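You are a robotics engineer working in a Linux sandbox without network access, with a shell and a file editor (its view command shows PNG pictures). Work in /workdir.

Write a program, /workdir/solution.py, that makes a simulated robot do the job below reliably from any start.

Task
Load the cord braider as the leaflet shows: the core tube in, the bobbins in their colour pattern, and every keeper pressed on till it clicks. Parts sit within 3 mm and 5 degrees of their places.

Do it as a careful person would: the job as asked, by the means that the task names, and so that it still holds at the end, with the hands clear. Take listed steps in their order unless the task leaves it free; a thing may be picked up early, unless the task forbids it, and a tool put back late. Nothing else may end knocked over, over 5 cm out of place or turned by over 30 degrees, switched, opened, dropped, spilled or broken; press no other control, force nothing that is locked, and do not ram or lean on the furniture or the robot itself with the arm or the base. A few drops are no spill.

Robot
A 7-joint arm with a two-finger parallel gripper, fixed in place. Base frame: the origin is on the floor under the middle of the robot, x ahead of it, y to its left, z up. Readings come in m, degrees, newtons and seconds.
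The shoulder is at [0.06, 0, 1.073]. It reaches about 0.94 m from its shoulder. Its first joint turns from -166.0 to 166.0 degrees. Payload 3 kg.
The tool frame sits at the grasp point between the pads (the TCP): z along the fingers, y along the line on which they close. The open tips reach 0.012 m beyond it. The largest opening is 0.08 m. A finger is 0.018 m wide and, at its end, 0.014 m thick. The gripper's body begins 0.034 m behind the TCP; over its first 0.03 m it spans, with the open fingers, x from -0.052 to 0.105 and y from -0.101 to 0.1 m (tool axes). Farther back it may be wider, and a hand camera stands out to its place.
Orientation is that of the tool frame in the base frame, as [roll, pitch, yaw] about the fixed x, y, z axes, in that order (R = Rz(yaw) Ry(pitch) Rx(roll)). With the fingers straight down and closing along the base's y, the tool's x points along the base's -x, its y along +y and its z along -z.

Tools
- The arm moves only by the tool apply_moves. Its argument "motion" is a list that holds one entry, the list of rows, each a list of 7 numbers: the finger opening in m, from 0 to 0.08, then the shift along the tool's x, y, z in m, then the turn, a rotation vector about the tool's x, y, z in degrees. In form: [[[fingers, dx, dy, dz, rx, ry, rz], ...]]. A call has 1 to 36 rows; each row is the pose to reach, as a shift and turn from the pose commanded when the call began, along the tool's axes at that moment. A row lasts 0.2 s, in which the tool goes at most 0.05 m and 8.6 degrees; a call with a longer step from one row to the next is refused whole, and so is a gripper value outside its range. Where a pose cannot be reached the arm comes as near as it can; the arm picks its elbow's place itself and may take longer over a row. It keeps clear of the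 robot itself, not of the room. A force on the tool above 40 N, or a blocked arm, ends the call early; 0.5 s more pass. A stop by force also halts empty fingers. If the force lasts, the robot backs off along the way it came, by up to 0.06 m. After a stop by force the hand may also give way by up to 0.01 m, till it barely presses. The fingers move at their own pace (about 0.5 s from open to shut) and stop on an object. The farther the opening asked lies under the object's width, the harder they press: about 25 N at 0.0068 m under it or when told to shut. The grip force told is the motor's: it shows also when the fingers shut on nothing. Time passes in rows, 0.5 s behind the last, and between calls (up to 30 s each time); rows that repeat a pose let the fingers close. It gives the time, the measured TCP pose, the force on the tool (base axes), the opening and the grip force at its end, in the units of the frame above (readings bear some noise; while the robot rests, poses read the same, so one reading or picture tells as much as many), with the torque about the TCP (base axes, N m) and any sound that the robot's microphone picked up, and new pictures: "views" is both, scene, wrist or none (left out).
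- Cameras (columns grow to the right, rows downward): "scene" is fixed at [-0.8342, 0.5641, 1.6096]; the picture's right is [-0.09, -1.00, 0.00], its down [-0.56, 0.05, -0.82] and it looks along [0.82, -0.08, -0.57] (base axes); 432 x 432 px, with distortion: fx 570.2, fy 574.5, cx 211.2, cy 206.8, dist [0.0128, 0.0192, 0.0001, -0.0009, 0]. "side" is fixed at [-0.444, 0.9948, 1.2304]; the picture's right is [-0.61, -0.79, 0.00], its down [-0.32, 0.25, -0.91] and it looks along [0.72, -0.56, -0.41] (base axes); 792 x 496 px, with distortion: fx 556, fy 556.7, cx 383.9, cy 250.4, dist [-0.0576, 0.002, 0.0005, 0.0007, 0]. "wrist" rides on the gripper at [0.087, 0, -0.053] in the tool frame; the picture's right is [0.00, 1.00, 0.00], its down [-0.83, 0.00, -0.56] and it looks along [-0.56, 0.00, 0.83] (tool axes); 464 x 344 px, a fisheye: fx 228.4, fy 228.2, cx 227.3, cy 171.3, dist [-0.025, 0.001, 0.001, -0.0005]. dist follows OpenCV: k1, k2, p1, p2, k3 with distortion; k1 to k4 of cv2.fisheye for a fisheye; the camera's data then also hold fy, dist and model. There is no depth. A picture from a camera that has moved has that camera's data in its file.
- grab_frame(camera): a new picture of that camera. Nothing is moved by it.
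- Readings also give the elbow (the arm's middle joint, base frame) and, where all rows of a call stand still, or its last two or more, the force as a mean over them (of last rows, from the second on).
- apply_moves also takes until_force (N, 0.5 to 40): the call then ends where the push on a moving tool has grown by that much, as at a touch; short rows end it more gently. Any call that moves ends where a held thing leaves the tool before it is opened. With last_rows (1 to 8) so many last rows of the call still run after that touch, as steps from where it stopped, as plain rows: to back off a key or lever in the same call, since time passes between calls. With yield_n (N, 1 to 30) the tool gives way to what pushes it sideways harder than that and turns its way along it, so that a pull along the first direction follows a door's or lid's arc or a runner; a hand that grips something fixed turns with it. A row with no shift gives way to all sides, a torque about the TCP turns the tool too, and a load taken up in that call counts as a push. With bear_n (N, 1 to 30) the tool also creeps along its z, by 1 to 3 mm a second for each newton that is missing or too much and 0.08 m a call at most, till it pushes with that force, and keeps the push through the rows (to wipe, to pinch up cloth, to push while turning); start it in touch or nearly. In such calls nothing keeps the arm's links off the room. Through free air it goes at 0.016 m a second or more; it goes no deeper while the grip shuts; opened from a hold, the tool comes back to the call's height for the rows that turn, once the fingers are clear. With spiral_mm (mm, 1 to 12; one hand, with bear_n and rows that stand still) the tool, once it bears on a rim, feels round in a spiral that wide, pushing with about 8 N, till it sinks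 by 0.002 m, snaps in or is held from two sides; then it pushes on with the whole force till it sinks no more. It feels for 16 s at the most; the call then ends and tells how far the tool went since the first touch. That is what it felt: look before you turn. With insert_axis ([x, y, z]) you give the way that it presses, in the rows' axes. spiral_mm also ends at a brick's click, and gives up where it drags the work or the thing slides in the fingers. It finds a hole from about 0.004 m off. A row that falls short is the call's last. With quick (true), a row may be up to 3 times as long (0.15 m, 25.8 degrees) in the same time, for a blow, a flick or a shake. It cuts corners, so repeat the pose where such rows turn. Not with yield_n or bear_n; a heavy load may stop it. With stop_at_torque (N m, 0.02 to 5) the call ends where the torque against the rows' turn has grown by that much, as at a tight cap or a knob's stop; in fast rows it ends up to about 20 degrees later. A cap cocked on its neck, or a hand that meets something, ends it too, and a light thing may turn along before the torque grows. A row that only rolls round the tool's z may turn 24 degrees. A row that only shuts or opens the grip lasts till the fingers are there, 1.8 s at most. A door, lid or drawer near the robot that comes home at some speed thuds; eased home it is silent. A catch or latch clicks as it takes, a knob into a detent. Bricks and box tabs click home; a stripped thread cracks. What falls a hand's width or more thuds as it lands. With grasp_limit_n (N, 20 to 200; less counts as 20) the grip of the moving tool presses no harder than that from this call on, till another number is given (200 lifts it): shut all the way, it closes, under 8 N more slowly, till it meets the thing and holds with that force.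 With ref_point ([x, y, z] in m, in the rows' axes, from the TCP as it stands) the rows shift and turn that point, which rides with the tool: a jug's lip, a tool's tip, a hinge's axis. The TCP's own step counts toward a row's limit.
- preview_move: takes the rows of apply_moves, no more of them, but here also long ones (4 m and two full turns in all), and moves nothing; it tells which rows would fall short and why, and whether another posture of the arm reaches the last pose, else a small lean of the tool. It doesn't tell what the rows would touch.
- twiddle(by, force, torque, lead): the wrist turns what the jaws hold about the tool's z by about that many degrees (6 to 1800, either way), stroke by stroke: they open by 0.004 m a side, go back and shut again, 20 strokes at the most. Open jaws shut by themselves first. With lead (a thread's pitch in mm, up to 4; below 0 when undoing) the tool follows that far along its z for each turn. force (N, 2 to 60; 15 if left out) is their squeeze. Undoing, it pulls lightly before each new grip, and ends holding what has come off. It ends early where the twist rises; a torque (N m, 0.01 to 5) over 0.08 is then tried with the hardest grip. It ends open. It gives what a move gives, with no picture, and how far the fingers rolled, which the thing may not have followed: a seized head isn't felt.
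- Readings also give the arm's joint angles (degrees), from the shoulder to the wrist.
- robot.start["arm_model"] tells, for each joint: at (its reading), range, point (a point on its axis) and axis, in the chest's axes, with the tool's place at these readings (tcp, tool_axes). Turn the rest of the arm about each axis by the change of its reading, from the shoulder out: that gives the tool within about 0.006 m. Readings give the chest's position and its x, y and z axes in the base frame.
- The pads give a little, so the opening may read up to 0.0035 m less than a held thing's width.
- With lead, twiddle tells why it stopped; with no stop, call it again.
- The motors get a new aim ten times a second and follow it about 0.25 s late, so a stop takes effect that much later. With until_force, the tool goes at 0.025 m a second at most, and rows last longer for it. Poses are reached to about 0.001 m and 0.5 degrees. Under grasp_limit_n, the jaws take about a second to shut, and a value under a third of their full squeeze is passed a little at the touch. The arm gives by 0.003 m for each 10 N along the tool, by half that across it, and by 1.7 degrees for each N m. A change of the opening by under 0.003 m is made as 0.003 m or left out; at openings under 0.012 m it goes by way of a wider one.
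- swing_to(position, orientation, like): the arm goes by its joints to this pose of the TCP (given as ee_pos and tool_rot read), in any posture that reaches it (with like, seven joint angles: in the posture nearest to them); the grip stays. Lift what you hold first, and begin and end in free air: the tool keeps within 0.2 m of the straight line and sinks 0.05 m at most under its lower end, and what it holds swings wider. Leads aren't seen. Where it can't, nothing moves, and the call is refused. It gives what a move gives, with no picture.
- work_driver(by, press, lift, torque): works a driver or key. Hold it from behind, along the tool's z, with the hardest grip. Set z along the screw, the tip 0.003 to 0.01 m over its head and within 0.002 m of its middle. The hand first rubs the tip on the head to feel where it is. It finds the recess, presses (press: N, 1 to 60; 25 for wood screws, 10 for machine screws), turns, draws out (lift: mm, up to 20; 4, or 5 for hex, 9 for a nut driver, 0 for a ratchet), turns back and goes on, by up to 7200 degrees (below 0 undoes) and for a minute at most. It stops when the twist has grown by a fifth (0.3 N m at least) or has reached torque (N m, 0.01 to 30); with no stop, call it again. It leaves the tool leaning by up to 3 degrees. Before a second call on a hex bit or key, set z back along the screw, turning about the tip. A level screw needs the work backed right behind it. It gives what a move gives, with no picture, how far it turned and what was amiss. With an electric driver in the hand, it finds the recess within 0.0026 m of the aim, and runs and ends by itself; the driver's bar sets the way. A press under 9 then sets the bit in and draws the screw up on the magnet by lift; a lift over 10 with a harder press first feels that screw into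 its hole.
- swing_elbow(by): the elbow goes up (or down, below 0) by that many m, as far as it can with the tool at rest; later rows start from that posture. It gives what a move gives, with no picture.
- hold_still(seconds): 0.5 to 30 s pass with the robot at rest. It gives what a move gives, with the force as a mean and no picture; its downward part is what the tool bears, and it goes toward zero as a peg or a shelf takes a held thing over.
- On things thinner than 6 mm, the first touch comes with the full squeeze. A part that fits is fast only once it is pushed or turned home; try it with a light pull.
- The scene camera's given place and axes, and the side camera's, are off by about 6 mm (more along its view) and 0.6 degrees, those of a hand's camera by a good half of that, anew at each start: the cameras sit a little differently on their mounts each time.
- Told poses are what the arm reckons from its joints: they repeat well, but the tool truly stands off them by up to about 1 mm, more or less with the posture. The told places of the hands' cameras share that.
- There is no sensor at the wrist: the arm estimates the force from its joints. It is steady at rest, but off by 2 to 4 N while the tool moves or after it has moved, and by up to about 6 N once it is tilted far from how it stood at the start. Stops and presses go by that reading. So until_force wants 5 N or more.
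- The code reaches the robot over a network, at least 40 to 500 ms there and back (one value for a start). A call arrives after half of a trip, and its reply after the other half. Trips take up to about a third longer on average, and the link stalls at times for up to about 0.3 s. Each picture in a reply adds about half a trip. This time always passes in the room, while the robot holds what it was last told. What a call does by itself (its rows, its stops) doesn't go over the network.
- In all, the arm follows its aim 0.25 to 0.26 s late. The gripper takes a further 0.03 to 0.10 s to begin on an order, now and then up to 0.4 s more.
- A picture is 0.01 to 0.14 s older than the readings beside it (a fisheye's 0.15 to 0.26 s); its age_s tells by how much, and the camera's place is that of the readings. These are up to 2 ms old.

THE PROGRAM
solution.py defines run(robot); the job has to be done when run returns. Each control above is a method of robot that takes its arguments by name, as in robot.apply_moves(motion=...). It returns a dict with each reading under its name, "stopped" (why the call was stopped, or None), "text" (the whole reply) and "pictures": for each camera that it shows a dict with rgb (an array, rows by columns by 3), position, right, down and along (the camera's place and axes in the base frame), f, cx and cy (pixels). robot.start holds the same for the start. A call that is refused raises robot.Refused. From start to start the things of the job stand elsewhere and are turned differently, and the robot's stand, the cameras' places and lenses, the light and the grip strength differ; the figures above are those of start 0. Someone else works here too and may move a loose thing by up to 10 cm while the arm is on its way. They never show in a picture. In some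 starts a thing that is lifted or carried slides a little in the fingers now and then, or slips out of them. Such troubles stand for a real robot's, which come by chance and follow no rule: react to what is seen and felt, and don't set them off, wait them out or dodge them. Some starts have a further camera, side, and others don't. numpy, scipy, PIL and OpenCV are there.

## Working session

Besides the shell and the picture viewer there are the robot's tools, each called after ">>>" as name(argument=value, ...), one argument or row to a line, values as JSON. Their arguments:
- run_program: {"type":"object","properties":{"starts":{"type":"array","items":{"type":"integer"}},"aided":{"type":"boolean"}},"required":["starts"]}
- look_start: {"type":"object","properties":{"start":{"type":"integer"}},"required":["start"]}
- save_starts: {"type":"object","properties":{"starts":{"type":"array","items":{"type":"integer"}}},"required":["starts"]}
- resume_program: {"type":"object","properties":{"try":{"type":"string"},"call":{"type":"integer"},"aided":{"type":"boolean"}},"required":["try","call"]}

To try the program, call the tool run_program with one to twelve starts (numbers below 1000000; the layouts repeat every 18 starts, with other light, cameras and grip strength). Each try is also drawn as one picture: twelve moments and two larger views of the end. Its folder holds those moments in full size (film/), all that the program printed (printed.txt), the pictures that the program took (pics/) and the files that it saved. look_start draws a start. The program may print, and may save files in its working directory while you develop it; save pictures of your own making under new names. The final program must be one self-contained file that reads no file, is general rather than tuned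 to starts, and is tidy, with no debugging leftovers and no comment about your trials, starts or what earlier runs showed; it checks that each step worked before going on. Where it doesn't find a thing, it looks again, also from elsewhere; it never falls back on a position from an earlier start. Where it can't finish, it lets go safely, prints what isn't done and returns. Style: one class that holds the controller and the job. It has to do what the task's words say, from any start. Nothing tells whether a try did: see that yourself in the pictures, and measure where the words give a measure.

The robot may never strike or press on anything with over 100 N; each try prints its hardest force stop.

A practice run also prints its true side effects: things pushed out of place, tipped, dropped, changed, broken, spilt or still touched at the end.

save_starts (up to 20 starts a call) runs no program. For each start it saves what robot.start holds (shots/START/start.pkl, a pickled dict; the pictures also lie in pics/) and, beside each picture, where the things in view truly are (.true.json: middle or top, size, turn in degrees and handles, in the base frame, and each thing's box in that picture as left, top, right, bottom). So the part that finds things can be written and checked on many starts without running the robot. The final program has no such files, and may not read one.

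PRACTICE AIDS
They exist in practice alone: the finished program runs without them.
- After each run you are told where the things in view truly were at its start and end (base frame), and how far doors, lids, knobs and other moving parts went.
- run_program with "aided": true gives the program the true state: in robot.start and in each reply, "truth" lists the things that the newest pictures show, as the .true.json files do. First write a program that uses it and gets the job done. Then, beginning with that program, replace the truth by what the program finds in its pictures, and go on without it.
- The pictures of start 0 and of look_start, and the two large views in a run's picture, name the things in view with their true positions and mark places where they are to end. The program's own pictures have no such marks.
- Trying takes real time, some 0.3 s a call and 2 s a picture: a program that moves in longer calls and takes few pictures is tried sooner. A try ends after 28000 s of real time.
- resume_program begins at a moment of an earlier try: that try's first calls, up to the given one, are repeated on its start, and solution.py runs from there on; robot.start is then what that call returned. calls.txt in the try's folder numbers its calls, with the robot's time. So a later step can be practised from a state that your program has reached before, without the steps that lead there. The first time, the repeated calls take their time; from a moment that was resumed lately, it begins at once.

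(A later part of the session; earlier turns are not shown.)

```bash
cd /workdir/dev; wc -l src/*.py; cat build.sh; cat src/a_head.py src/b_geo.py
```

```text
   64 src/a_head.py
  288 src/b_geo.py
  130 src/c_arm.py
  131 src/d_braider.py
  196 src/e_parts.py
   95 src/f_leaflet.py
  116 src/g_plan.py
  137 src/h_hand.py
   85 src/z_job.py
 1242 total
#!/bin/sh
cd /workdir
cat dev/src/*.py > dev/core.py
if [ "$1" = final ]; then cp dev/core.py solution.py; else cat dev/core.py dev/wrap.py > solution.py; fi
python3 -m py_compile solution.py && wc -l dev/core.py
"""Loads a cord braider as its leaflet shows: the core tube, the bobbins, the keepers.

Lengths are in metres, angles in degrees. A pose of the hand is (x, y, z, yaw, pitch): the jaws
close level, the hand's camera looks along yaw, and pitch tips the fingers that way. "North" is
the side of the braider with the yellow drive box, which is on top in the leaflet's plan view.
"""
from types import SimpleNamespace as Record

import cv2
import numpy as np
from scipy.spatial import cKDTree
from scipy.spatial.transform import Rotation

UP = np.array([0.0, 0.0, 1.0])

# The braider. Heights count from the top of its eight horn gears.
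BENCH_GUESS = 0.74
GEARS_OVER_BENCH = 0.0433
GEAR_RING, GEAR_RADIUS, GEAR_HOLE = 0.085, 0.0312, 0.0037
DECK_RADIUS = 0.130
BUSH_RADIUS, BUSH_TOP, BUSH_FLOOR = 0.0148, 0.0044, -0.0253
SPINDLE_RINGS, SPINDLE_RADIUS, SPINDLE_TOP = (0.1075, 0.0625), 0.004, 0.077
CARRIER_RADIUS, CARRIER_TOP = 0.0173, 0.0127
DRIVE_BOX = ((0.115, -0.04, -GEARS_OVER_BENCH), (0.164, 0.04, -0.002))
LUGS = [((-0.011, y, -GEARS_OVER_BENCH), (0.011, y + 0.022, -0.035)) for y in (-0.152, 0.13)]

# The leaflet, an A3 sheet that leans back on the bench.
SHEET_WIDTH, SHEET_HEIGHT, SHEET_LEAN = 0.42, 0.297, 26
PLAN_VIEW = (-0.072, 0.063)  # from the sheet's lower right corner

# What a pixel shows.
OTHER, BENCH, RED, YELLOW, WOOD, GREY, BLIND = range(7)

# The loose things: the labels of their pixels, their shape, how far from the top end to grip,
# and from how much of a slant they still settle when let go.
BOBBIN = dict(radius=0.018, length=0.052, rounding=0.0005, grip_depth=0.008, steady=12)
KINDS = {
    "holder": Record(labels=[WOOD, YELLOW], radius=0.02, length=0.02, rounding=0.001),
    "tube": Record(labels=[YELLOW], radius=0.007, length=0.07, rounding=0.001, grip_depth=0.001,
                   steady=2),
    "red": Record(labels=[RED], **BOBBIN),
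    "gold": Record(labels=[YELLOW], **BOBBIN),
    "white": Record(labels=[GREY], **BOBBIN),
    "keeper": Record(labels=[GREY], radius=0.0103, length=0.0165, rounding=0.0015,
                     grip_depth=0.001, steady=25),
}
UPRIGHT, LYING, UPSIDE_DOWN = range(3)
KEEPER_DEPTH = 0.010

# Places to look over the bench from: north and west of the braider, and the view's turn from north.
LOOKOUTS = ((0.1, -0.3, -60), (-0.03, -0.33, 0), (0.12, 0, 180), (0.1, 0.3, 90), (-0.03, 0.35, 0),
            (0.15, 0.4, 150), (0.15, 0.15, 45), (-0.1, 0.1, 90), (-0.1, -0.1, -45),
            (0.15, -0.15, 135), (0.15, -0.4, 90))
MAP_STEP, SEARCH_STEP = 0.01, 0.0025

# The robot.
OPEN = 0.08
CAMERA_PLACE = np.array([0.087, 0.0, -0.053])
TOUCH = 8  # newtons
ROOM_NEEDED, ROOM_WANTED = 0.002, 0.008
TWISTS = np.arange(-105, 196, 5.0)
WRIST_BEHIND, WRIST_ASIDE, WRIST_REACH = 0.207, 0.088, 0.708
ROW_SHIFT, ROW_TURN, ROWS_PER_CALL = 0.04, 7.5, 36


class Unfinished(Exception):
    """The job cannot be carried on."""


def heading(angle):
    """The level unit vector at this angle from the base's x."""
    a = np.radians(angle)
    return np.stack([np.cos(a), np.sin(a), 0 * a], -1)


def tool_axes(yaw, pitch):
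    turn = Rotation.from_euler("yz", np.stack([-pitch, yaw], -1), degrees=True)
    return turn.as_matrix() * [-1, 1, -1]


def grid(*axes):
    return np.stack(np.meshgrid(*axes, indexing="ij"), -1)


def box_points(low, high, spacing):
    axes = [np.linspace(a, b, 2 + int((b - a) / spacing)) for a, b in zip(low, high)]
    return grid(*axes).reshape(-1, 3)


def circle(radius, count):
    return radius * heading(np.arange(count) * 360 / count)


def column_points(radius, bottom, top, spacing=0.005):
    """Points on the side and the top of an upright cylinder."""
    rings = [(radius, z) for z in np.linspace(bottom, top, 2 + int((top - bottom) / 0.01))]
    rings += [(r, top) for r in np.arange(radius - 0.012, 0, -0.012)]
    return np.vstack([circle(r, max(8, int(6.3 * r / spacing))) + z * UP for r, z in rings])


def hand_boxes(opening):
    """The fingers, the body, its fittings and the camera as (low, high) corners in tool axes."""
    gap = opening / 2
    boxes = []
    for low, high in (((-0.009, gap, -0.008), (0.009, gap + 0.015, 0.012)),
                      ((-0.0105, gap + 0.003, -0.034), (0.0105, gap + 0.027, -0.008))):
        boxes += [(low, high), ((low[0], -high[1], low[2]), (high[0], -low[1], high[2]))]
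    return np.array(boxes + [((-0.022, -0.102, -0.060), (0.022, 0.102, -0.034)),
                             ((-0.032, -0.102, -0.100), (0.032, 0.102, -0.060)),
                             ((-0.053, -0.018, -0.085), (-0.020, 0.018, -0.042)),
                             ((0.072, -0.018, -0.090), (0.113, 0.018, -0.045)),
                             ((0.030, -0.008, -0.100), (0.080, 0.008, -0.068)),
                             ((-0.045, -0.092, -0.160), (0.045, 0.102, -0.100)),
                             ((-0.046, -0.046, -0.270), (0.046, 0.046, -0.160))])


def raised(pose, height):
    return pose + [0, 0, height, 0, 0]


def told_camera(picture):
    axes = Rotation.from_matrix([picture["right"], picture["down"], picture["along"]]).as_matrix()
    fisheye = picture.get("model") == "fisheye"
    bend = picture.get("dist", [0, 0])
    return Record(rgb=picture["rgb"], eye=np.array(picture["position"], float), axes=axes,
                  f=np.array([picture["f"], picture.get("fy", picture["f"])]),
                  c=np.array([picture["cx"], picture["cy"]]), fisheye=fisheye,
                  k=np.array(bend[:4 if fisheye else 2], float))


def adjusted(cam, change):
    """The camera after a shift (3), a turn (3) and a change of f, cx, cy and k1."""
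    new = Record(**vars(cam))
    new.eye = cam.eye + change[:3] @ cam.axes
    new.axes = Rotation.from_rotvec(-change[3:6], degrees=True).as_matrix() @ cam.axes
    new.f, new.c, new.k = cam.f + change[6], cam.c + change[7:9], cam.k.copy()
    new.k[0] += change[9]
    return new


def project(cam, points):
    q = (points - cam.eye) @ cam.axes.T
    off_axis = np.hypot(q[..., 0], q[..., 1]) + 1e-12
    a = np.arctan2(off_axis, q[..., 2])
    a = np.minimum(a, 1.4) if cam.fisheye else np.tan(np.minimum(a, 0.9))
    bent = a * np.polyval([*cam.k[::-1], 1], a * a)
    return q[..., :2] * (bent / off_axis)[..., None] * cam.f + cam.c


def sample(image, pixels, outside=0):
    """The image's values at these pixel positions, an array of rows or of rows and columns."""
    where = np.atleast_3d(pixels.T).T.astype(np.float32)
    values = cv2.remap(image, where, None, cv2.INTER_LINEAR, borderValue=(outside,) * 3)
    return values if pixels.ndim == 3 else values[0]


def silhouettes(cam, solids, margin=0):
    """A mask of the pixels that these convex solids, each given by points, cover."""
    mask = np.zeros(cam.rgb.shape[:2], np.uint8)
    for points in solids:
        corners = np.round(project(cam, points) * 16).astype(np.int32)
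        cv2.fillConvexPoly(mask, cv2.convexHull(corners), 1, shift=4)
    return cv2.dilate(mask, disc(margin)) > 0


def disc(radius):
    steps = np.arange(-int(radius), int(radius) + 1)
    return (np.hypot(*np.meshgrid(steps, steps)) <= radius + 0.01).astype(np.uint8)


def correlate(image, template, mask):
    """Normalised correlation with a masked template, at each pixel of the image."""
    count = mask.sum()
    template = (template - (template * mask).sum() / count) * mask
    total, squares = cv2.filter2D(image, -1, mask), cv2.filter2D(image * image, -1, mask)
    spread = np.sqrt(np.maximum(squares - total * total / count, 0) + 0.01 * count)
    return cv2.filter2D(image, -1, template / np.linalg.norm(template)) / spread


def gear_template(turn, step):
    """The bright gears on the dark deck seen from above, and the mask of the deck."""
    count = int(DECK_RADIUS / step)
    offsets = grid(*[np.arange(-count, count + 1) * step] * 2)
    gears = GEAR_RING * heading(turn + 45 * np.arange(8))[:, :2]
    bright = np.linalg.norm(offsets[:, :, None] - gears, axis=3).min(2) < GEAR_RADIUS - 0.001
    deck = np.linalg.norm(offsets, axis=2) < DECK_RADIUS - 0.002
    return cv2.GaussianBlur(bright.astype(np.float32), (0, 0), 0.8), deck.astype(np.float32)


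def plan_template(scale, step):
    """The printed plan view: grey gears on a dark deck on white paper, and its mask."""
    gears, deck = (np.pad(layer, 6) for layer in gear_template(0, step / scale))
    return 1 - deck + 0.5 * gears, np.float32(disc(len(deck) // 2))


def gear_rims():
    """Points on the braider's sharp edges, and the way from bright to dark at each."""
    points, ways = [circle(BUSH_RADIUS, 24) + BUSH_TOP * UP], [circle(1, 24)]
    between_notches = (np.arange(16, 75, 6) + 90 * np.arange(4)[:, None]).ravel()
    for angle in 45 * np.arange(8):
        rim, hole = heading(angle + between_notches), circle(1, 8)
        middle = GEAR_RING * heading(angle)
        points += [middle + GEAR_RADIUS * rim, middle + GEAR_HOLE * hole]
        ways += [rim, -hole]
    return np.vstack(points), np.vstack(ways)


def edge_normals(cam, points, ways):
    """Unit normals in the picture of level edges, on the side that the ways point to."""
    pixels = project(cam, points)
    along = project(cam, points + 1e-4 * np.cross(UP, ways)) - pixels
    normals = along[:, ::-1] * [1, -1] / np.linalg.norm(along, axis=1)[:, None]
    across = project(cam, points + 1e-4 * ways) - pixels
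    return normals * np.sign((across * normals).sum(1))[:, None]


def find_edges(image, pixels, normals, reach):
    """Where a grey image falls most, or a colour image changes most, along each normal."""
    steps = np.arange(-reach - 1, reach + 1.01, 0.5)
    values = sample(image, pixels[:, None] + steps[:, None] * normals[:, None])
    fall = values[:, :-2] - values[:, 2:]
    if fall.ndim == 3:
        fall = np.linalg.norm(fall, axis=2)
    peak = np.clip(fall.argmax(1), 1, fall.shape[1] - 2)
    before, at, after = (fall[np.arange(len(fall)), peak + i] for i in (-1, 0, 1))
    fraction = np.clip((before - after) / (2 * (before - 2 * at + after) - 1e-9), -1, 1)
    edges = pixels + (steps[peak + 1] + fraction / 2)[:, None] * normals
    return edges, np.where((at >= before) & (at >= after), at, 0)


def edge_equations(model, x, edges, normals, tolerance):
    """Robust normal equations for a step of x that brings the pixels model(x) onto the edges."""
    pixels = model(x)
    miss = ((edges - pixels) * normals).sum(1)
    slopes = np.stack([((model(x + d) - pixels) * normals).sum(1) / 0.01
                       for d in 0.01 * np.eye(len(x))], 1)
    weights = 1 / (tolerance ** 2 + miss ** 2)
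    return slopes.T @ (weights[:, None] * slopes), slopes.T @ (weights * miss), miss


def chroma(rgb):
    """Red over green and green over blue, as shares of the brightness."""
    r, g, b = np.moveaxis(np.float32(rgb), -1, 0)
    return np.stack([r - g, g - b], -1) / (r + g + b + 40)[..., None]


def labelled(rgb, bench_chroma=None):
    shares = chroma(rgb)
    red, yellow = np.moveaxis(shares, -1, 0)
    labels = np.full(red.shape, OTHER, np.uint8)
    labels[(np.abs(red) < 0.1) & (np.abs(yellow) < 0.06)] = GREY
    labels[red > 0.1] = RED
    labels[(red > 0.02) & (yellow > 0.3 * red + 0.025)] = WOOD
    labels[(yellow > 0.06) & (yellow > 1.25 * red) & (red > -0.1)] = YELLOW
    if bench_chroma is not None:
        labels[np.linalg.norm(shares - bench_chroma, axis=-1) < 0.075] = BENCH
    return labels


def labels_at(cam, points):
    return labels_under(cam, project(cam, points))


def labels_under(cam, pixels):
    columns, rows = np.moveaxis(np.round(pixels).astype(int), -1, 0)
    height, width = cam.labels.shape
    inside = (rows >= 0) & (rows < height) & (columns >= 0) & (columns < width)
    return np.where(inside, cam.labels[rows % height, columns % width], BLIND)


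def share(labels, *wanted):
    """How much of what can be seen here bears one of the wanted labels."""
    return np.isin(labels, wanted).sum() / max(1, (labels != BLIND).sum())


def part_points(kind, middle, axis=UP, shrink=0.0):
    """Points on the rims of a part, whose hull is its shape."""
    shape = KINDS[kind]
    radius, half, cut = shape.radius - shrink, shape.length / 2 - shrink, shape.rounding
    rings = ((radius - cut, -half), (radius, cut - half), (radius, half - cut), (radius - cut, half))
    return middle + np.vstack([circle(r, 32) + z * UP for r, z in rings]) @ axes_along(axis)


def part_surface(part):
    shape = KINDS[part.kind]
    column = column_points(shape.radius, -shape.length / 2, shape.length / 2)
    return part.middle + column @ axes_along(part.axis)


def posture(axis):
    """UPRIGHT, LYING or UPSIDE_DOWN, for the axis that points to a part's top end."""
    return np.round(np.degrees(np.arccos(np.clip(axis[..., 2], -1, 1))) / 90)


def axes_turned(angle):
    return np.array([heading(angle), heading(angle + 90), UP])


def axes_along(axis):
    side = np.cross(axis, [0.6, 0.6, 0.53])
    side /= np.linalg.norm(side)
    return np.array([side, np.cross(axis, side), axis])


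def outline(cam, points, count=60):
    """Evenly spaced points on a convex solid's outline, and the outward normals in the picture."""
    pixels = project(cam, points)
    hull = cv2.convexHull(np.float32(pixels), returnPoints=False)[:, 0]
    loop = np.append(hull, hull[0])
    run = np.append(0, np.cumsum(np.linalg.norm(np.diff(pixels[loop], axis=0), axis=1)))
    stations = np.linspace(0, run[-1], count, endpoint=False)
    rim = np.stack([np.interp(stations, run, column) for column in points[loop].T], 1)
    pixels = project(cam, rim)
    along = np.roll(pixels, -1, 0) - np.roll(pixels, 1, 0)
    return rim, along[:, ::-1] * [1, -1] / (np.linalg.norm(along, axis=1)[:, None] + 1e-9)


def fit_outline(cam, kind, middle, axis, shifts, turns=(), reaches=(3, 2, 2)):
    """Moves a part along the given shifts and turns until its outline lies on edges.

    Each shift and turn is as long as that error is likely to be. Gives the part with the share of
    its outline that lies on an edge, and the labels just inside and just outside of it.
    """
    shifts, turns = np.reshape(shifts, (-1, 3)), np.reshape(turns, (-1, 3))

    def placed(x):
        turn = Rotation.from_rotvec(x[len(shifts):] @ turns, degrees=True).as_matrix()
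        return middle + x[:len(shifts)] @ shifts, turn

    x = np.zeros(len(shifts) + len(turns))
    for reach in reaches:
        place, turn = placed(x)
        rim, normals = outline(cam, part_points(kind, place, turn @ axis))
        own = (rim - place) @ turn

        def model(x):
            place, turn = placed(x)
            return project(cam, place + own[sharp] @ turn.T)

        pixels = project(cam, rim)
        inside = labels_under(cam, 0.65 * pixels + 0.35 * pixels.mean(0))
        outside = labels_under(cam, pixels + 3 * normals)
        edges, strength = find_edges(cam.contrast, pixels, normals, reach)
        seen = (labels_under(cam, pixels) != BLIND) & (outside != BLIND)
        sharp = seen & (strength > 4)
        matrix, vector, miss = edge_equations(model, x, edges[sharp], normals[sharp], reach / 3)
        x += np.linalg.solve(matrix + np.eye(len(x)), vector - x)
    place, turn = placed(x)
    return Record(kind=kind, middle=place, axis=turn @ axis, range=np.linalg.norm(place - cam.eye),
                  seen=seen.mean(), inside=inside, outside=outside,
                  support=(np.abs(miss) < 0.9).sum() / max(1, seen.sum()))
```

```bash
cd /workdir/dev; cat src/c_arm.py src/d_braider.py
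```

```text
class BraiderLoader:
    """The controller and the job."""

    def __init__(self, robot):
        self.robot = robot
        self.reading = robot.start
        self.grip = OPEN
        self.clicks = 0
        self.shoulder = np.add(robot.start["chest position"], robot.start["arm_model"]["point"][0])
        wrist = told_camera(robot.start["pictures"]["wrist"])
        self.camera_offset = wrist.axes @ (wrist.eye - robot.start["ee_pos"])
        self.correction = np.zeros(10)
        self.centre = self.north = self.bench = self.bench_chroma = None
        self.sheet = self.floor = self.floor_seen = None
        self.parts, self.mounted, self.held = [], [], None
        self.pictures = 0

    # Moving the arm

    def tool(self):
        """The measured place and axes of the tool."""
        axes = Rotation.from_euler("xyz", self.reading["tool_rot"], degrees=True).as_matrix()
        return np.array(self.reading["ee_pos"], float), axes

    def pose(self):
        place, axes = self.tool()
        yaw = np.degrees(np.arctan2(-axes[0, 1], axes[1, 1]))
        pitch = np.degrees(np.arctan2(axes[:, 2] @ heading(yaw), -axes[2, 2]))
        return np.array([*place, yaw, pitch])

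    def polar(self, pose):
        """A pose as radius and bearing from the shoulder, height, twist of the wrist and pitch."""
        x, y = pose[:2] - self.shoulder[:2]
        bearing = np.degrees(np.arctan2(y, x))
        twist = (pose[3] - bearing + 135) % 360 - 135
        return np.array([np.hypot(x, y), bearing, pose[2], twist, pose[4]])

    def from_polar(self, radius, bearing, height, twist, pitch):
        x, y, _ = self.shoulder + radius * heading(bearing)
        return np.array([x, y, height, bearing + twist, pitch])

    def route(self, stops):
        """Poses a row apart that swing round the shoulder from stop to stop, pausing at each."""
        poses = []
        for a, b in zip(map(self.polar, stops[:-1]), map(self.polar, stops[1:])):
            d = b - a
            length = np.linalg.norm([d[0], np.radians(d[1]) * max(a[0], b[0]), d[2]])
            count = 1 + int(max(length / ROW_SHIFT, np.hypot(d[1] + d[3], d[4]) / ROW_TURN))
            poses += [self.from_polar(*step) for step in [*np.linspace(a, b, count + 1)[1:], b]]
        return np.array(poses)

    def rows(self, poses):
        place, axes = self.tool()
        turns = [Rotation.from_matrix(axes.T @ tool_axes(*pose[3:])) for pose in poses]
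        return [[self.grip, *((pose[:3] - place) @ axes), *turn.as_rotvec(degrees=True)]
                for pose, turn in zip(poses, turns)]

    def apply(self, rows, **options):
        self.reading = self.robot.apply_moves(motion=[np.array(rows, float).tolist()], **options)
        self.clicks += "snap" in str(self.reading.get("heard"))
        return not self.reading["stopped"]

    def move(self, *stops, **options):
        """Goes through the stops; tells whether it came to the last one unhindered."""
        poses = self.route([self.pose(), *stops])
        return all(self.apply(self.rows(poses[first:first + ROWS_PER_CALL]), **options)
                   for first in range(0, len(poses), ROWS_PER_CALL))

    def settle(self, pose):
        """Takes out what is left of the error at a pose in free air."""
        for _ in range(3):
            if np.linalg.norm((self.pose() - pose)[:3]) < 0.0004:
                break
            self.move(pose)
        return np.linalg.norm((self.pose() - pose)[:3]) < 0.002

    def nudge(self, shift, rows=1, **options):
        """Shifts the aim, whatever the load on the tool, and rests there for a steady force."""
        steps = np.r_[np.linspace(0, 1, rows + 1)[1:], 1, 1]
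        return self.apply([[self.grip, *(step * shift @ self.tool()[1]), 0, 0, 0] for step in steps],
                          **options)

    def force(self):
        return np.array(self.reading.get("mean force", self.reading["wrist_force"]))

        self.grip = opening
        self.nudge(np.zeros(3))

    def reachable(self, stops):
        """Whether the arm says that it can follow the route through these stops."""
        poses = self.route([self.pose(), *stops])
        poses = poses[::-1][::1 + len(poses) // ROWS_PER_CALL][::-1]
        try:
            reply = self.robot.preview_move(motion=[np.array(self.rows(poses), float).tolist()])
        except self.robot.Refused:
            return False
        return "would fall short" not in reply

    # Pictures

    def snapshot(self):
        """A picture of the hand's camera, with the state of the hand."""
        shot = told_camera(self.robot.grab_frame(camera="wrist")["pictures"]["wrist"])
        shot.place, shot.tool = self.tool()
        shot.eye = shot.place + self.camera_offset @ shot.axes
        shot.opening = self.reading["opening"]
        return shot

    def look_from(self, pose):
        self.move(pose)
        return self.snapshot()

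    def developed(self, shot, hiding=()):
        """A shot with the camera corrected and its pixels labelled; solids may hide some."""
        cam = adjusted(shot, self.correction)
        smooth = cv2.GaussianBlur(np.float32(cam.rgb), (0, 0), 0.7)
        cam.contrast = smooth @ np.float32([[1, 0, 0.2], [-1, 1, 0.2], [0, -1, 0.2]])
        cam.brightness = smooth.mean(2)
        cam.labels = labelled(smooth, self.bench_chroma)
        hand = [box_points((low[0], y, low[2]), (high[0], min(y + 0.02, high[1]), high[2]), 0.01)
                for low, high in hand_boxes(shot.opening)[:6]
                for y in np.arange(low[1], high[1], 0.02)]
        rows, columns = np.indices(cam.labels.shape)
        cam.labels[np.hypot(columns - cam.c[0], rows - cam.c[1]) > cam.f[0]] = BLIND
        cam.labels[silhouettes(cam, [cam.place + points @ cam.tool.T for points in hand], 6)] = BLIND
        cam.labels[silhouettes(cam, hiding, 1)] = BLIND
        return cam

    # Finding the braider and calibrating the hand's camera on it

    def on_braider(self, local):
        """Base coordinates of points given as north, west and up from the braider's centre."""
        return self.centre + np.asarray(local) @ axes_turned(self.north)

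    def spindle(self, index):
        """The foot of a spindle, counted anticlockwise from the north."""
        return self.on_braider(SPINDLE_RINGS[index % 2] * heading(45 * index) + CARRIER_TOP * UP)

    def carriers(self):
        shapes = (column_points(CARRIER_RADIUS, -CARRIER_TOP, 0),
                  column_points(SPINDLE_RADIUS, 0, SPINDLE_TOP - CARRIER_TOP))
        return [self.spindle(index) + shape for index in range(8) for shape in shapes]

    def match_braider(self, cam, around, span, height):
        """The best match of the gears at this height: score, centre and the drive box's side."""
        step = 0.004
        offsets = np.arange(-span, span, step)
        plane = grid(around[0] + offsets, around[1] + offsets, [height])[:, :, 0]
        image = np.log(sample(cam.rgb.min(2), project(cam, plane)) + np.float32(12))
        turns = np.arange(0, 45, 3)
        scores = np.array([correlate(image, *gear_template(turn, step)) for turn in turns])
        best = np.unravel_index(scores.argmax(), scores.shape)
        centre, sides = plane[best[1:]], turns[best[0]] + 45 * np.arange(8)
        patch = box_points((0.135, -0.03, 0), (0.165, 0.03, 0), 0.004)
        patches = np.array([centre + patch @ axes_turned(side) for side in sides])
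        yellow = (labelled(sample(cam.rgb, project(cam, patches))) == YELLOW).mean(1)
        return scores[best], centre, sides[np.argmax(yellow)], max(yellow)

    def above(self, point, height, twist, pitch=0.0, ahead=0.0):
        """A pose at this height over the point, or so far ahead of it along the view."""
        yaw = self.polar(np.array([*point, 0, 0]))[1] + twist
        return np.array([*(point + ahead * heading(yaw))[:2], height, yaw, pitch])

    def braider_guesses(self):
        """Where the fixed cameras suggest that the braider stands, then places all round."""
        height = BENCH_GUESS + GEARS_OVER_BENCH
        for name in ("scene", "side"):
            if name in self.robot.start["pictures"]:
                cam = told_camera(self.robot.start["pictures"][name])
                score, centre, _, _ = self.match_braider(cam, self.shoulder, 0.85, height)
                if score > 0.4 and 0.3 < np.linalg.norm((centre - self.shoulder)[:2]) < 0.72:
                    yield centre
        bearing = self.polar(self.pose())[1]
        for swing in (0, -25, -50, 25, 50, -75, 75, -100):
            yield np.array([*(self.shoulder + 0.45 * heading(bearing + swing))[:2], height])

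    def find_braider(self):
        height = max(self.pose()[2], BENCH_GUESS + 0.3)
        for guess in self.braider_guesses():
            for _ in range(2):
                cam = self.look_from(self.above(guess, height, -60, pitch=-10, ahead=0.03))
                score, centre, north, yellow = max(
                    (self.match_braider(cam, guess, 0.3, guess[2] + dz)
                     for dz in np.arange(-0.045, 0.05, 0.015)), key=lambda match: match[0])
                if score < 0.5:
                    break
                if yellow > 0.4 and np.linalg.norm((centre - guess)[:2]) < 0.08:
                    self.centre, self.north = centre, north
                    return cam
                guess = centre
        raise Unfinished("the braider was not found")

    def calibration_shots(self):
        shots = []
        for twist, over, pitch, ahead in ((-100, 0.20, 0, 0.0), (-70, 0.13, 0, -0.03),
                                          (-35, 0.22, 20, -0.10), (0, 0.16, -20, 0.06),
                                          (30, 0.12, 0, 0.02), (60, 0.22, 0, -0.06),
                                          (90, 0.14, 15, -0.05), (120, 0.20, -15, 0.02),
                                          (155, 0.13, 0, -0.04), (190, 0.20, 0, 0.0)):
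            pose = self.above(self.centre, self.centre[2] + over, twist, pitch, ahead)
            shots.append(self.look_from(pose))
        return shots

    def calibrate(self, shots):
        """Fits the braider's pose and the camera's errors to the gears' edges in all shots.

        The unknowns are scaled by how far each may be expected to be off: the braider's place
        and turn, the camera's errors, a bias of all edges, and each shot's own error of pose.
        """
        spread = np.array([0.02, 0.02, 0.02, 5, *[0.004] * 3, *[0.5] * 3, 2, 2, 2, 0.004, 0.3,
                           *[0.0002] * 3, *[0.03] * 3])
        shared = len(spread) - 6
        start = np.array([*self.centre, self.north])
        points, ways = gear_rims()
        greys = [cv2.GaussianBlur(np.float32(shot.rgb).mean(2), (0, 0), 0.6) for shot in shots]
        blinds = [self.developed(shot).labels == BLIND for shot in shots]
        x = np.zeros(shared + 6 * len(shots))

        def arrange(shot, scaled):
            values = scaled * spread
            *centre, self.north = start + values[:4]
            self.centre = np.array(centre)
            return adjusted(shot, values[4:14] + np.pad(values[shared:], (0, 4))), values[14]

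        for shift, reach, tolerance in ((16, 3, 4), (8, 3, 2), (0, 3, 1), (0, 2, 0.5), (0, 2, 0.5)):
            matrix, vector, misses = np.eye(len(x)), -x.copy(), []
            for number, (shot, grey, blind) in enumerate(zip(shots, greys, blinds)):
                own = np.r_[:shared, shared + 6 * number:shared + 6 * number + 6]
                cam, _ = arrange(shot, x[own])
                rims = self.on_braider(points)
                pixels = project(cam, rims)
                normals = edge_normals(cam, rims, self.on_braider(ways) - self.centre)
                hidden = np.float32(blind | silhouettes(cam, self.carriers(), 2))
                seen = sample(hidden, pixels, outside=1) == 0
                pixels, normals = pixels[seen], normals[seen]
                shifts = grid(*[np.arange(-shift, shift + 1)] * 2).reshape(-1, 1, 2)
                contrast = (sample(grey, pixels + shifts - normals)
                            - sample(grey, pixels + shifts + normals))
                pixels += shifts[np.clip(contrast, -15, 15).sum(1).argmax()]
                edges, strength = find_edges(grey, pixels, normals, reach)
                sharp = strength > 4

                def model(scaled):
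                    cam, bias = arrange(shot, scaled)
                    return project(cam, self.on_braider(points[seen][sharp])) + bias * normals[sharp]

                block, pull, miss = edge_equations(model, x[own], edges[sharp], normals[sharp],
                                                   tolerance if not shift else 5 * tolerance)
                gain = (5 if shift else 1) ** 2
                matrix[np.ix_(own, own)] += gain * block
                vector[own] += gain * pull
                misses.append(miss)
            x += np.linalg.solve(matrix, vector)
        arrange(shots[0], np.pad(x[:shared], (0, 6)))
        self.correction = x[4:14] * spread[4:14]
        self.bench = self.centre[2] - GEARS_OVER_BENCH
        self.debug = x[:shared] * spread[:shared], x[shared:].reshape(-1, 6) * spread[shared:], [(len(m), round(float(np.median(np.abs(m))), 2)) for m in misses]
        return np.median(np.abs(np.concatenate(misses)))
```

```bash
cd /workdir/dev; cat src/e_parts.py src/f_leaflet.py
```

```text
    # Keeping track of the bench and the loose parts

    def braider_solids(self):
        body = [column_points(DECK_RADIUS, -GEARS_OVER_BENCH, 0), box_points(*DRIVE_BOX, 0.004)]
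        body += [box_points(*lug, 0.005) for lug in LUGS]
        return ([self.on_braider(points) for points in body] + self.carriers()
                + [part_surface(part) for part in self.mounted])

    def start_map(self, shots):
        """Learns the bench's colour round the braider, and lays a grid for where it is seen."""
        ring = self.on_braider(circle(0.17, 90) - GEARS_OVER_BENCH * UP)
        colours = []
        for cam in (self.developed(shot, self.braider_solids()) for shot in shots):
            colours.append(sample(cam.rgb, project(cam, ring))[labels_at(cam, ring) != BLIND])
        self.bench_chroma = np.median(chroma(np.vstack(colours)), 0)
        self.floor = self.bench_grid(self.centre, 0.9, MAP_STEP)
        self.floor_seen = np.zeros(self.floor.shape[:2], bool)

    def bench_grid(self, around, span, step):
        offsets = np.arange(-span, span, step)
        return grid(around[0] + offsets, around[1] + offsets, [self.bench])[:, :, 0]

    def open_bench(self):
        """The map's cells where the bench was seen or is only hidden by something small."""
        seen = self.floor_seen | (np.linalg.norm(self.floor - self.centre, axis=2) < 0.17)
        return cv2.morphologyEx(np.uint8(seen), cv2.MORPH_CLOSE, disc(0.04 / MAP_STEP))

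    def map_value(self, layer, points):
        cells = (points[..., :2] - self.floor[0, 0, :2]) / MAP_STEP
        return sample(np.float32(layer), cells[..., ::-1])

    def standing_guesses(self, cam, floor):
        """Places where a part's colour fills its upper and lower end, with the bench all round."""
        layers = {height: labels_at(cam, floor + height * UP)
                  for height in {0} | {shape.length for shape in KINDS.values()}}
        for kind, shape in KINDS.items():
            cells = shape.radius / SEARCH_STEP
            core, ring = disc(cells - 0.5), disc(cells + 3) - np.pad(disc(cells + 1), 2)
            filled = around = 0
            for layer in (layers[0], layers[shape.length]):
                own, bench = np.float32(np.isin(layer, shape.labels)), np.float32(layer == BENCH)
                filled += cv2.filter2D(own - bench, -1, core / core.sum() / 2)
                around += cv2.filter2D(bench, -1, ring / ring.sum() / 2)
            score = cv2.GaussianBlur(filled + around, (0, 0), 0.5)
            for foot in floor[(score == cv2.dilate(score, core)) & (filled > 0.25) & (around > 0.2)]:
                yield kind, foot + shape.length / 2 * UP, [UP]

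    def patch_guesses(self, cam, floor, explained):
        """Patches of a part's colour and size that are not yet explained, standing or lying."""
        rest = Record(**vars(cam))
        solids = [part_points(part.kind, part.middle, part.axis) for part in explained]
        rest.labels = np.where(silhouettes(cam, solids, 2), BLIND, cam.labels)
        for kind, shape in KINDS.items():
            if kind != "holder":
                layer = floor + shape.radius * UP
                own = np.float32(np.isin(labels_at(rest, layer), shape.labels))
                fine, coarse = (cv2.GaussianBlur(own, (0, 0), blur * shape.length / SEARCH_STEP)
                                for blur in (0.25, 0.6))
                peaks = fine - coarse == cv2.dilate(fine - coarse, disc(shape.radius / SEARCH_STEP))
                for middle in layer[peaks & (fine - coarse > 0.1)]:
                    sight = cam.eye - middle
                    yield kind, middle + sight / sight[2] * (shape.length / 2 - shape.radius), [UP]
                    if np.linalg.norm(sight) < 0.3 + 8 * shape.radius:
                        yield kind, middle, heading(np.arange(0, 180, 15))

    def sighting(self, cam, kind, middle, axes):
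        """A part fitted near this place, from the likeliest of these axes; None if it isn't there."""
        if (self.behind_sheet(middle) or self.map_value(cam.open_bench, middle[None])[0] < 0.5
                or labels_at(cam, middle) == BLIND or np.linalg.norm(middle - cam.eye) > 0.55):
            return None

        def overlap(axis):
            inside, outside = (labels_at(cam, outline(cam, part_points(kind, middle, axis, by))[0])
                               for by in (0.002, -0.002))
            return share(inside, *KINDS[kind].labels) + share(outside, BENCH)

        lying = posture(axes[0]) == LYING
        fits = [fit_outline(cam, kind, middle, axis, 0.01 * np.eye(3)[:2], [20 * UP] * int(lying),
                            (6, 4, 2, 2) if lying else (3, 2, 2))
                for axis in sorted(axes, key=overlap)[-3:] if overlap(axis) > 0.6]
        fits = [fit for fit in fits if self.believable(cam, fit)]
        return max(fits, key=lambda fit: fit.support, default=None)

    def believable(self, cam, part):
        """Whether a fitted outline lies on edges, with the part's colour in it and bench outside."""
        shape = KINDS[part.kind]
        if GREY in shape.labels:
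            core, around = (np.median(sample(cam.brightness, project(cam, outline(
                cam, part_points(part.kind, part.middle, part.axis, shrink))[0])))
                for shrink in (0.004, -0.008))
            if (core > 0.95 * around) != (part.kind == "white"):
                return False
        if part.kind == "holder" and share(part.inside, WOOD) < 0.25:
            return False
        colour, bench = (0.5, 0.75) if part.kind == "tube" else (0.7, 0.4)
        return (part.seen > 0.55 and part.support > 0.6 and share(part.inside, *shape.labels) > colour
                and share(part.outside, BENCH) > bench)

    def detect(self, cam):
        """The parts on the bench in this picture; of rival readings of a patch, the best counts."""
        cam.open_bench = self.open_bench()
        floor = self.bench_grid(cam.place, 1.3 * (cam.eye[2] - self.bench), SEARCH_STEP)
        rivals = []

        def consider(guess, favour=0.0):
            part = self.sighting(cam, *guess)
            if part:
                part.merit = part.support + favour + 0.3 * part.range * abs(part.axis[2])
                rivals.append(part)

        for part in self.parts:
            seen_nearer = part.range < 0.8 * np.linalg.norm(part.middle - cam.eye)
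            consider((part.kind, part.middle, [part.axis]), 0.25 * seen_nearer)
        for guess in self.standing_guesses(cam, floor):
            consider(guess)
        for holder in [part for part in rivals if part.kind == "holder"]:
            rise = (KINDS["tube"].length - KINDS["holder"].length) / 2
            tube = fit_outline(cam, "tube", holder.middle + rise * UP, UP, 0.0003 * np.eye(3)[:2])
            if tube.seen > 0.55 and tube.support > 0.35 and share(tube.inside, YELLOW) > 0.4:
                rivals.append(Record(**vars(tube), merit=holder.merit + 1))
        for guess in self.patch_guesses(cam, floor, [part for part in rivals if part.merit > 0.98]):
            consider(guess)
        found, claimed = [], np.zeros(cam.labels.shape, bool)
        for part in sorted(rivals, key=lambda part: -part.merit):
            patch = silhouettes(cam, [part_points(part.kind, part.middle, part.axis)])
            if (claimed & patch).sum() < 0.6 * patch.sum():
                claimed |= patch
                found.append(part)
        return found

    def tell_ends(self, cam, part):
        """Turns a keeper's axis to its closed end, if the picture shows an end well enough."""
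        part.ends_known = part.kind != "keeper"
        sight = (cam.eye - part.middle) / part.range
        facing = part.axis * np.sign(part.axis @ sight)
        if part.kind == "keeper" and part.range < 0.26 and facing @ sight > 0.42:
            end = part.middle + KINDS["keeper"].length / 2 * facing
            hole, rim = (sample(cam.brightness, project(cam, end + circle(r, 16) @ axes_along(facing)))
                         for r in (0.002, 0.007))
            part.hole = hole.min() / np.median(rim)
            part.axis = -facing if hole.min() < 0.65 * np.median(rim) else facing
            part.ends_known = True

    def observe(self, shot=None):
        """Brings the map and the list of loose parts up to date with a picture."""
        hiding = self.braider_solids()
        if self.held:
            hiding.append(part_points(self.held.kind, *self.held_in_room(), shrink=-0.002))
        cam = self.developed(shot or self.snapshot(), hiding)
        self.floor_seen |= labels_at(cam, self.floor) == BENCH
        self.parts = [part for part in self.parts if (labels_at(cam, part_points(
            part.kind, part.middle, part.axis, KINDS[part.kind].radius / 2)) == BENCH).mean() < 0.5]
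        for part in self.parts:
            part.in_view = False
        for new in self.detect(cam):
            self.tell_ends(cam, new)
            self.remember(new)
        return cam

    def remember(self, new):
        """Files a sighting; it replaces a farther or an outdated one of the same part."""
        shape = KINDS[new.kind]
        for part in self.known(new.kind):
            gap, likeness = np.linalg.norm(part.middle - new.middle), part.axis @ new.axis
            if gap < max(1.6 * shape.radius, shape.length / 2):
                changed = gap > 0.002 + 0.012 * (new.range + part.range) or abs(likeness) < 0.9
                if not changed and (new.kind != "keeper" or not new.ends_known):
                    new.axis, new.ends_known = new.axis * np.sign(likeness), part.ends_known
                if changed or new.range < part.range + 0.03 or new.ends_known > part.ends_known:
                    vars(part).update(vars(new))
                part.sightings, part.in_view = part.sightings + 1, True
                return
        self.parts.append(Record(**vars(new), sightings=1, in_view=True, failures=0))

    def known(self, kind):
        return [part for part in self.parts if part.kind == kind]

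    def lookout(self, north, west, yaw):
        """Looks down from high over this place of the bench, or from as near to it as it can."""
        pose = np.array([*self.on_braider([north, west, 0.22]), self.north + yaw, -10])
        radius, bearing, height, twist, pitch = self.polar(pose)
        for pull in (0, 0.06):
            if self.travel(self.from_polar(np.clip(radius, 0.33, 0.70) - pull, bearing, height,
                                           np.clip(twist, TWISTS[0], TWISTS[-1]), pitch)):
                self.observe()
                return

    def search(self, enough):
        """Looks over the bench from ever more places until enough() holds."""
        for turn in (0, 90):
            for north, west, yaw in LOOKOUTS:
                if enough():
                    return True
                self.lookout(north, west, yaw + turn)
        return enough()

    # Reading the leaflet

    def leaflet_foot(self, cam, side):
        """The sheet whose straight foot hides the bench on this side of the braider, or None."""
        step = 0.0025
        local = grid(np.arange(0.15, 0.46, step), np.arange(-0.4, 0.4, 2 * step))
        floor = self.centre + local @ [heading(side), heading(side + 90)] - GEARS_OVER_BENCH * UP
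        labels = labels_at(cam, floor)
        depth = int(0.06 / step)
        beyond = np.lib.stride_tricks.sliding_window_view(labels[1:], depth, axis=0)
        starts = (labels[:-depth] == BENCH) & (beyond != BENCH).all(2) & (beyond[..., 0] == GREY)
        points = floor[:-depth][starts & (starts.cumsum(0) == 1)]
        if len(points) < 30:
            return None
        lines = [np.abs(depths[:, None] - depths) < 0.003
                 for depths in heading(side + np.arange(-30, 30.1, 0.5)) @ points.T]
        points = points[max(np.vstack(lines), key=np.sum)]
        right = np.linalg.svd(points - points.mean(0))[2][0]
        right *= np.sign(right @ heading(side - 90))
        along = (points - points.mean(0)) @ right
        if len(points) < 30 or not 0.7 < np.ptp(along) / SHEET_WIDTH < 1.1:
            return None
        back, lean = np.cross(UP, right), np.radians(SHEET_LEAN)
        return Record(corner=points.mean(0) + along.max() * right, back=back,
                      axes=np.array([right, np.cos(lean) * UP + np.sin(lean) * back]))

    def find_leaflet(self):
        for side in self.north + np.array([0, 20, -20, 60, -60, 100, -100]):
            twist = self.polar(np.array([*self.centre, side, 0]))[3]
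            pose = self.above(self.centre, self.centre[2] + 0.2, np.clip(twist, *TWISTS[[0, -1]]), 8)
            shot = self.look_from(pose)
            self.sheet = self.leaflet_foot(self.developed(shot, self.braider_solids()), side)
            if self.sheet:
                return shot
        raise Unfinished("the leaflet was not found")

    def sheet_points(self):
        """Points on the leaflet's face and on the ends of the stand behind it."""
        sheet = self.sheet
        face = box_points((-SHEET_WIDTH, 0, 0), (0, SHEET_HEIGHT, 0), 0.01)[::2, :2] @ sheet.axes
        ends = [x * sheet.axes[0] + up * sheet.axes[1] + depth * sheet.back
                for x in (-SHEET_WIDTH, 0) for up in np.arange(0, SHEET_HEIGHT, 0.015)
                for depth in np.arange(0, 0.8 * (SHEET_HEIGHT - up), 0.015)]
        return sheet.corner + np.vstack([face, ends])

    def behind_sheet(self, points, margin=0.0):
        along, back = ((points - self.sheet.corner) @ way
                       for way in (self.sheet.axes[0], self.sheet.back))
        return (along > -SHEET_WIDTH - margin) & (along < margin) & (back > -margin)

    def plan_view_colours(self, cam):
        """The bobbin colours of the printed plan view, from its top anticlockwise, or None."""
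        step = 0.001
        local = grid(np.arange(-0.25, 0.08, step), np.arange(-0.01, 0.14, step))
        paper = self.sheet.corner + local @ self.sheet.axes
        image = np.log(sample(cam.brightness, project(cam, paper)) + np.float32(12))
        scales = np.arange(0.31, 0.39, 0.01)
        scores = np.array([correlate(image, *plan_template(scale, step)) for scale in scales])
        best = np.unravel_index(scores.argmax(), scores.shape)

        def printed(points):
            flat = scales[best[0]] * points[:, [1, 0]] * [-1, 1]
            return sample(cam.rgb, project(cam, paper[best[1:]] + flat @ self.sheet.axes))

        box = printed(box_points((0.135, -0.025, 0), (0.16, 0.025, 0), 0.005))
        if scores[best] < 0.75 or (labelled(box) == YELLOW).mean() < 0.6:
            return None
        paper_white = np.median(printed(circle(0.145, 8) @ axes_turned(22.5)), 0)
        colours = []
        for index in range(8):
            ring = printed(SPINDLE_RINGS[index % 2] * heading(45 * index) + circle(0.014, 24))
            red, yellow = np.median(chroma(ring * paper_white.mean() / paper_white), 0)
            colours.append("gold" if yellow > max(0.045, 0.6 * red) else
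                           "red" if red > 0.08 else "white")
        self.debug = scores[best], scales[best[0]], local[best[1:]]
        self.sheet.corner = self.sheet.corner + (local[best[1:]][0] - PLAN_VIEW[0]) * self.sheet.axes[0]
        return colours

    def read_pattern(self):
        """Reads the plan view from several places until two readings agree."""
        readings = []
        facing = np.degrees(np.arctan2(self.sheet.back[1], self.sheet.back[0]))
        for distance, pitch, turn in ((0.17, 30, 0), (0.19, 22, -15), (0.19, 22, 15), (0.22, 30, 0),
                                      (0.22, 15, -25), (0.26, 25, 25), (0.26, 15, 0)):
            slope = np.radians(pitch + 24)
            sight = np.sin(slope) * heading(facing + turn) - np.cos(slope) * UP
            eye = self.sheet.corner + PLAN_VIEW @ self.sheet.axes - distance * sight
            place = eye - tool_axes(facing + turn, pitch) @ CAMERA_PLACE
            if self.travel(np.array([*place, facing + turn, pitch])):
                colours = self.plan_view_colours(self.observe())
                if colours and colours in readings:
                    return colours
                readings.append(colours)
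        raise Unfinished("the leaflet's pattern could not be read")
```

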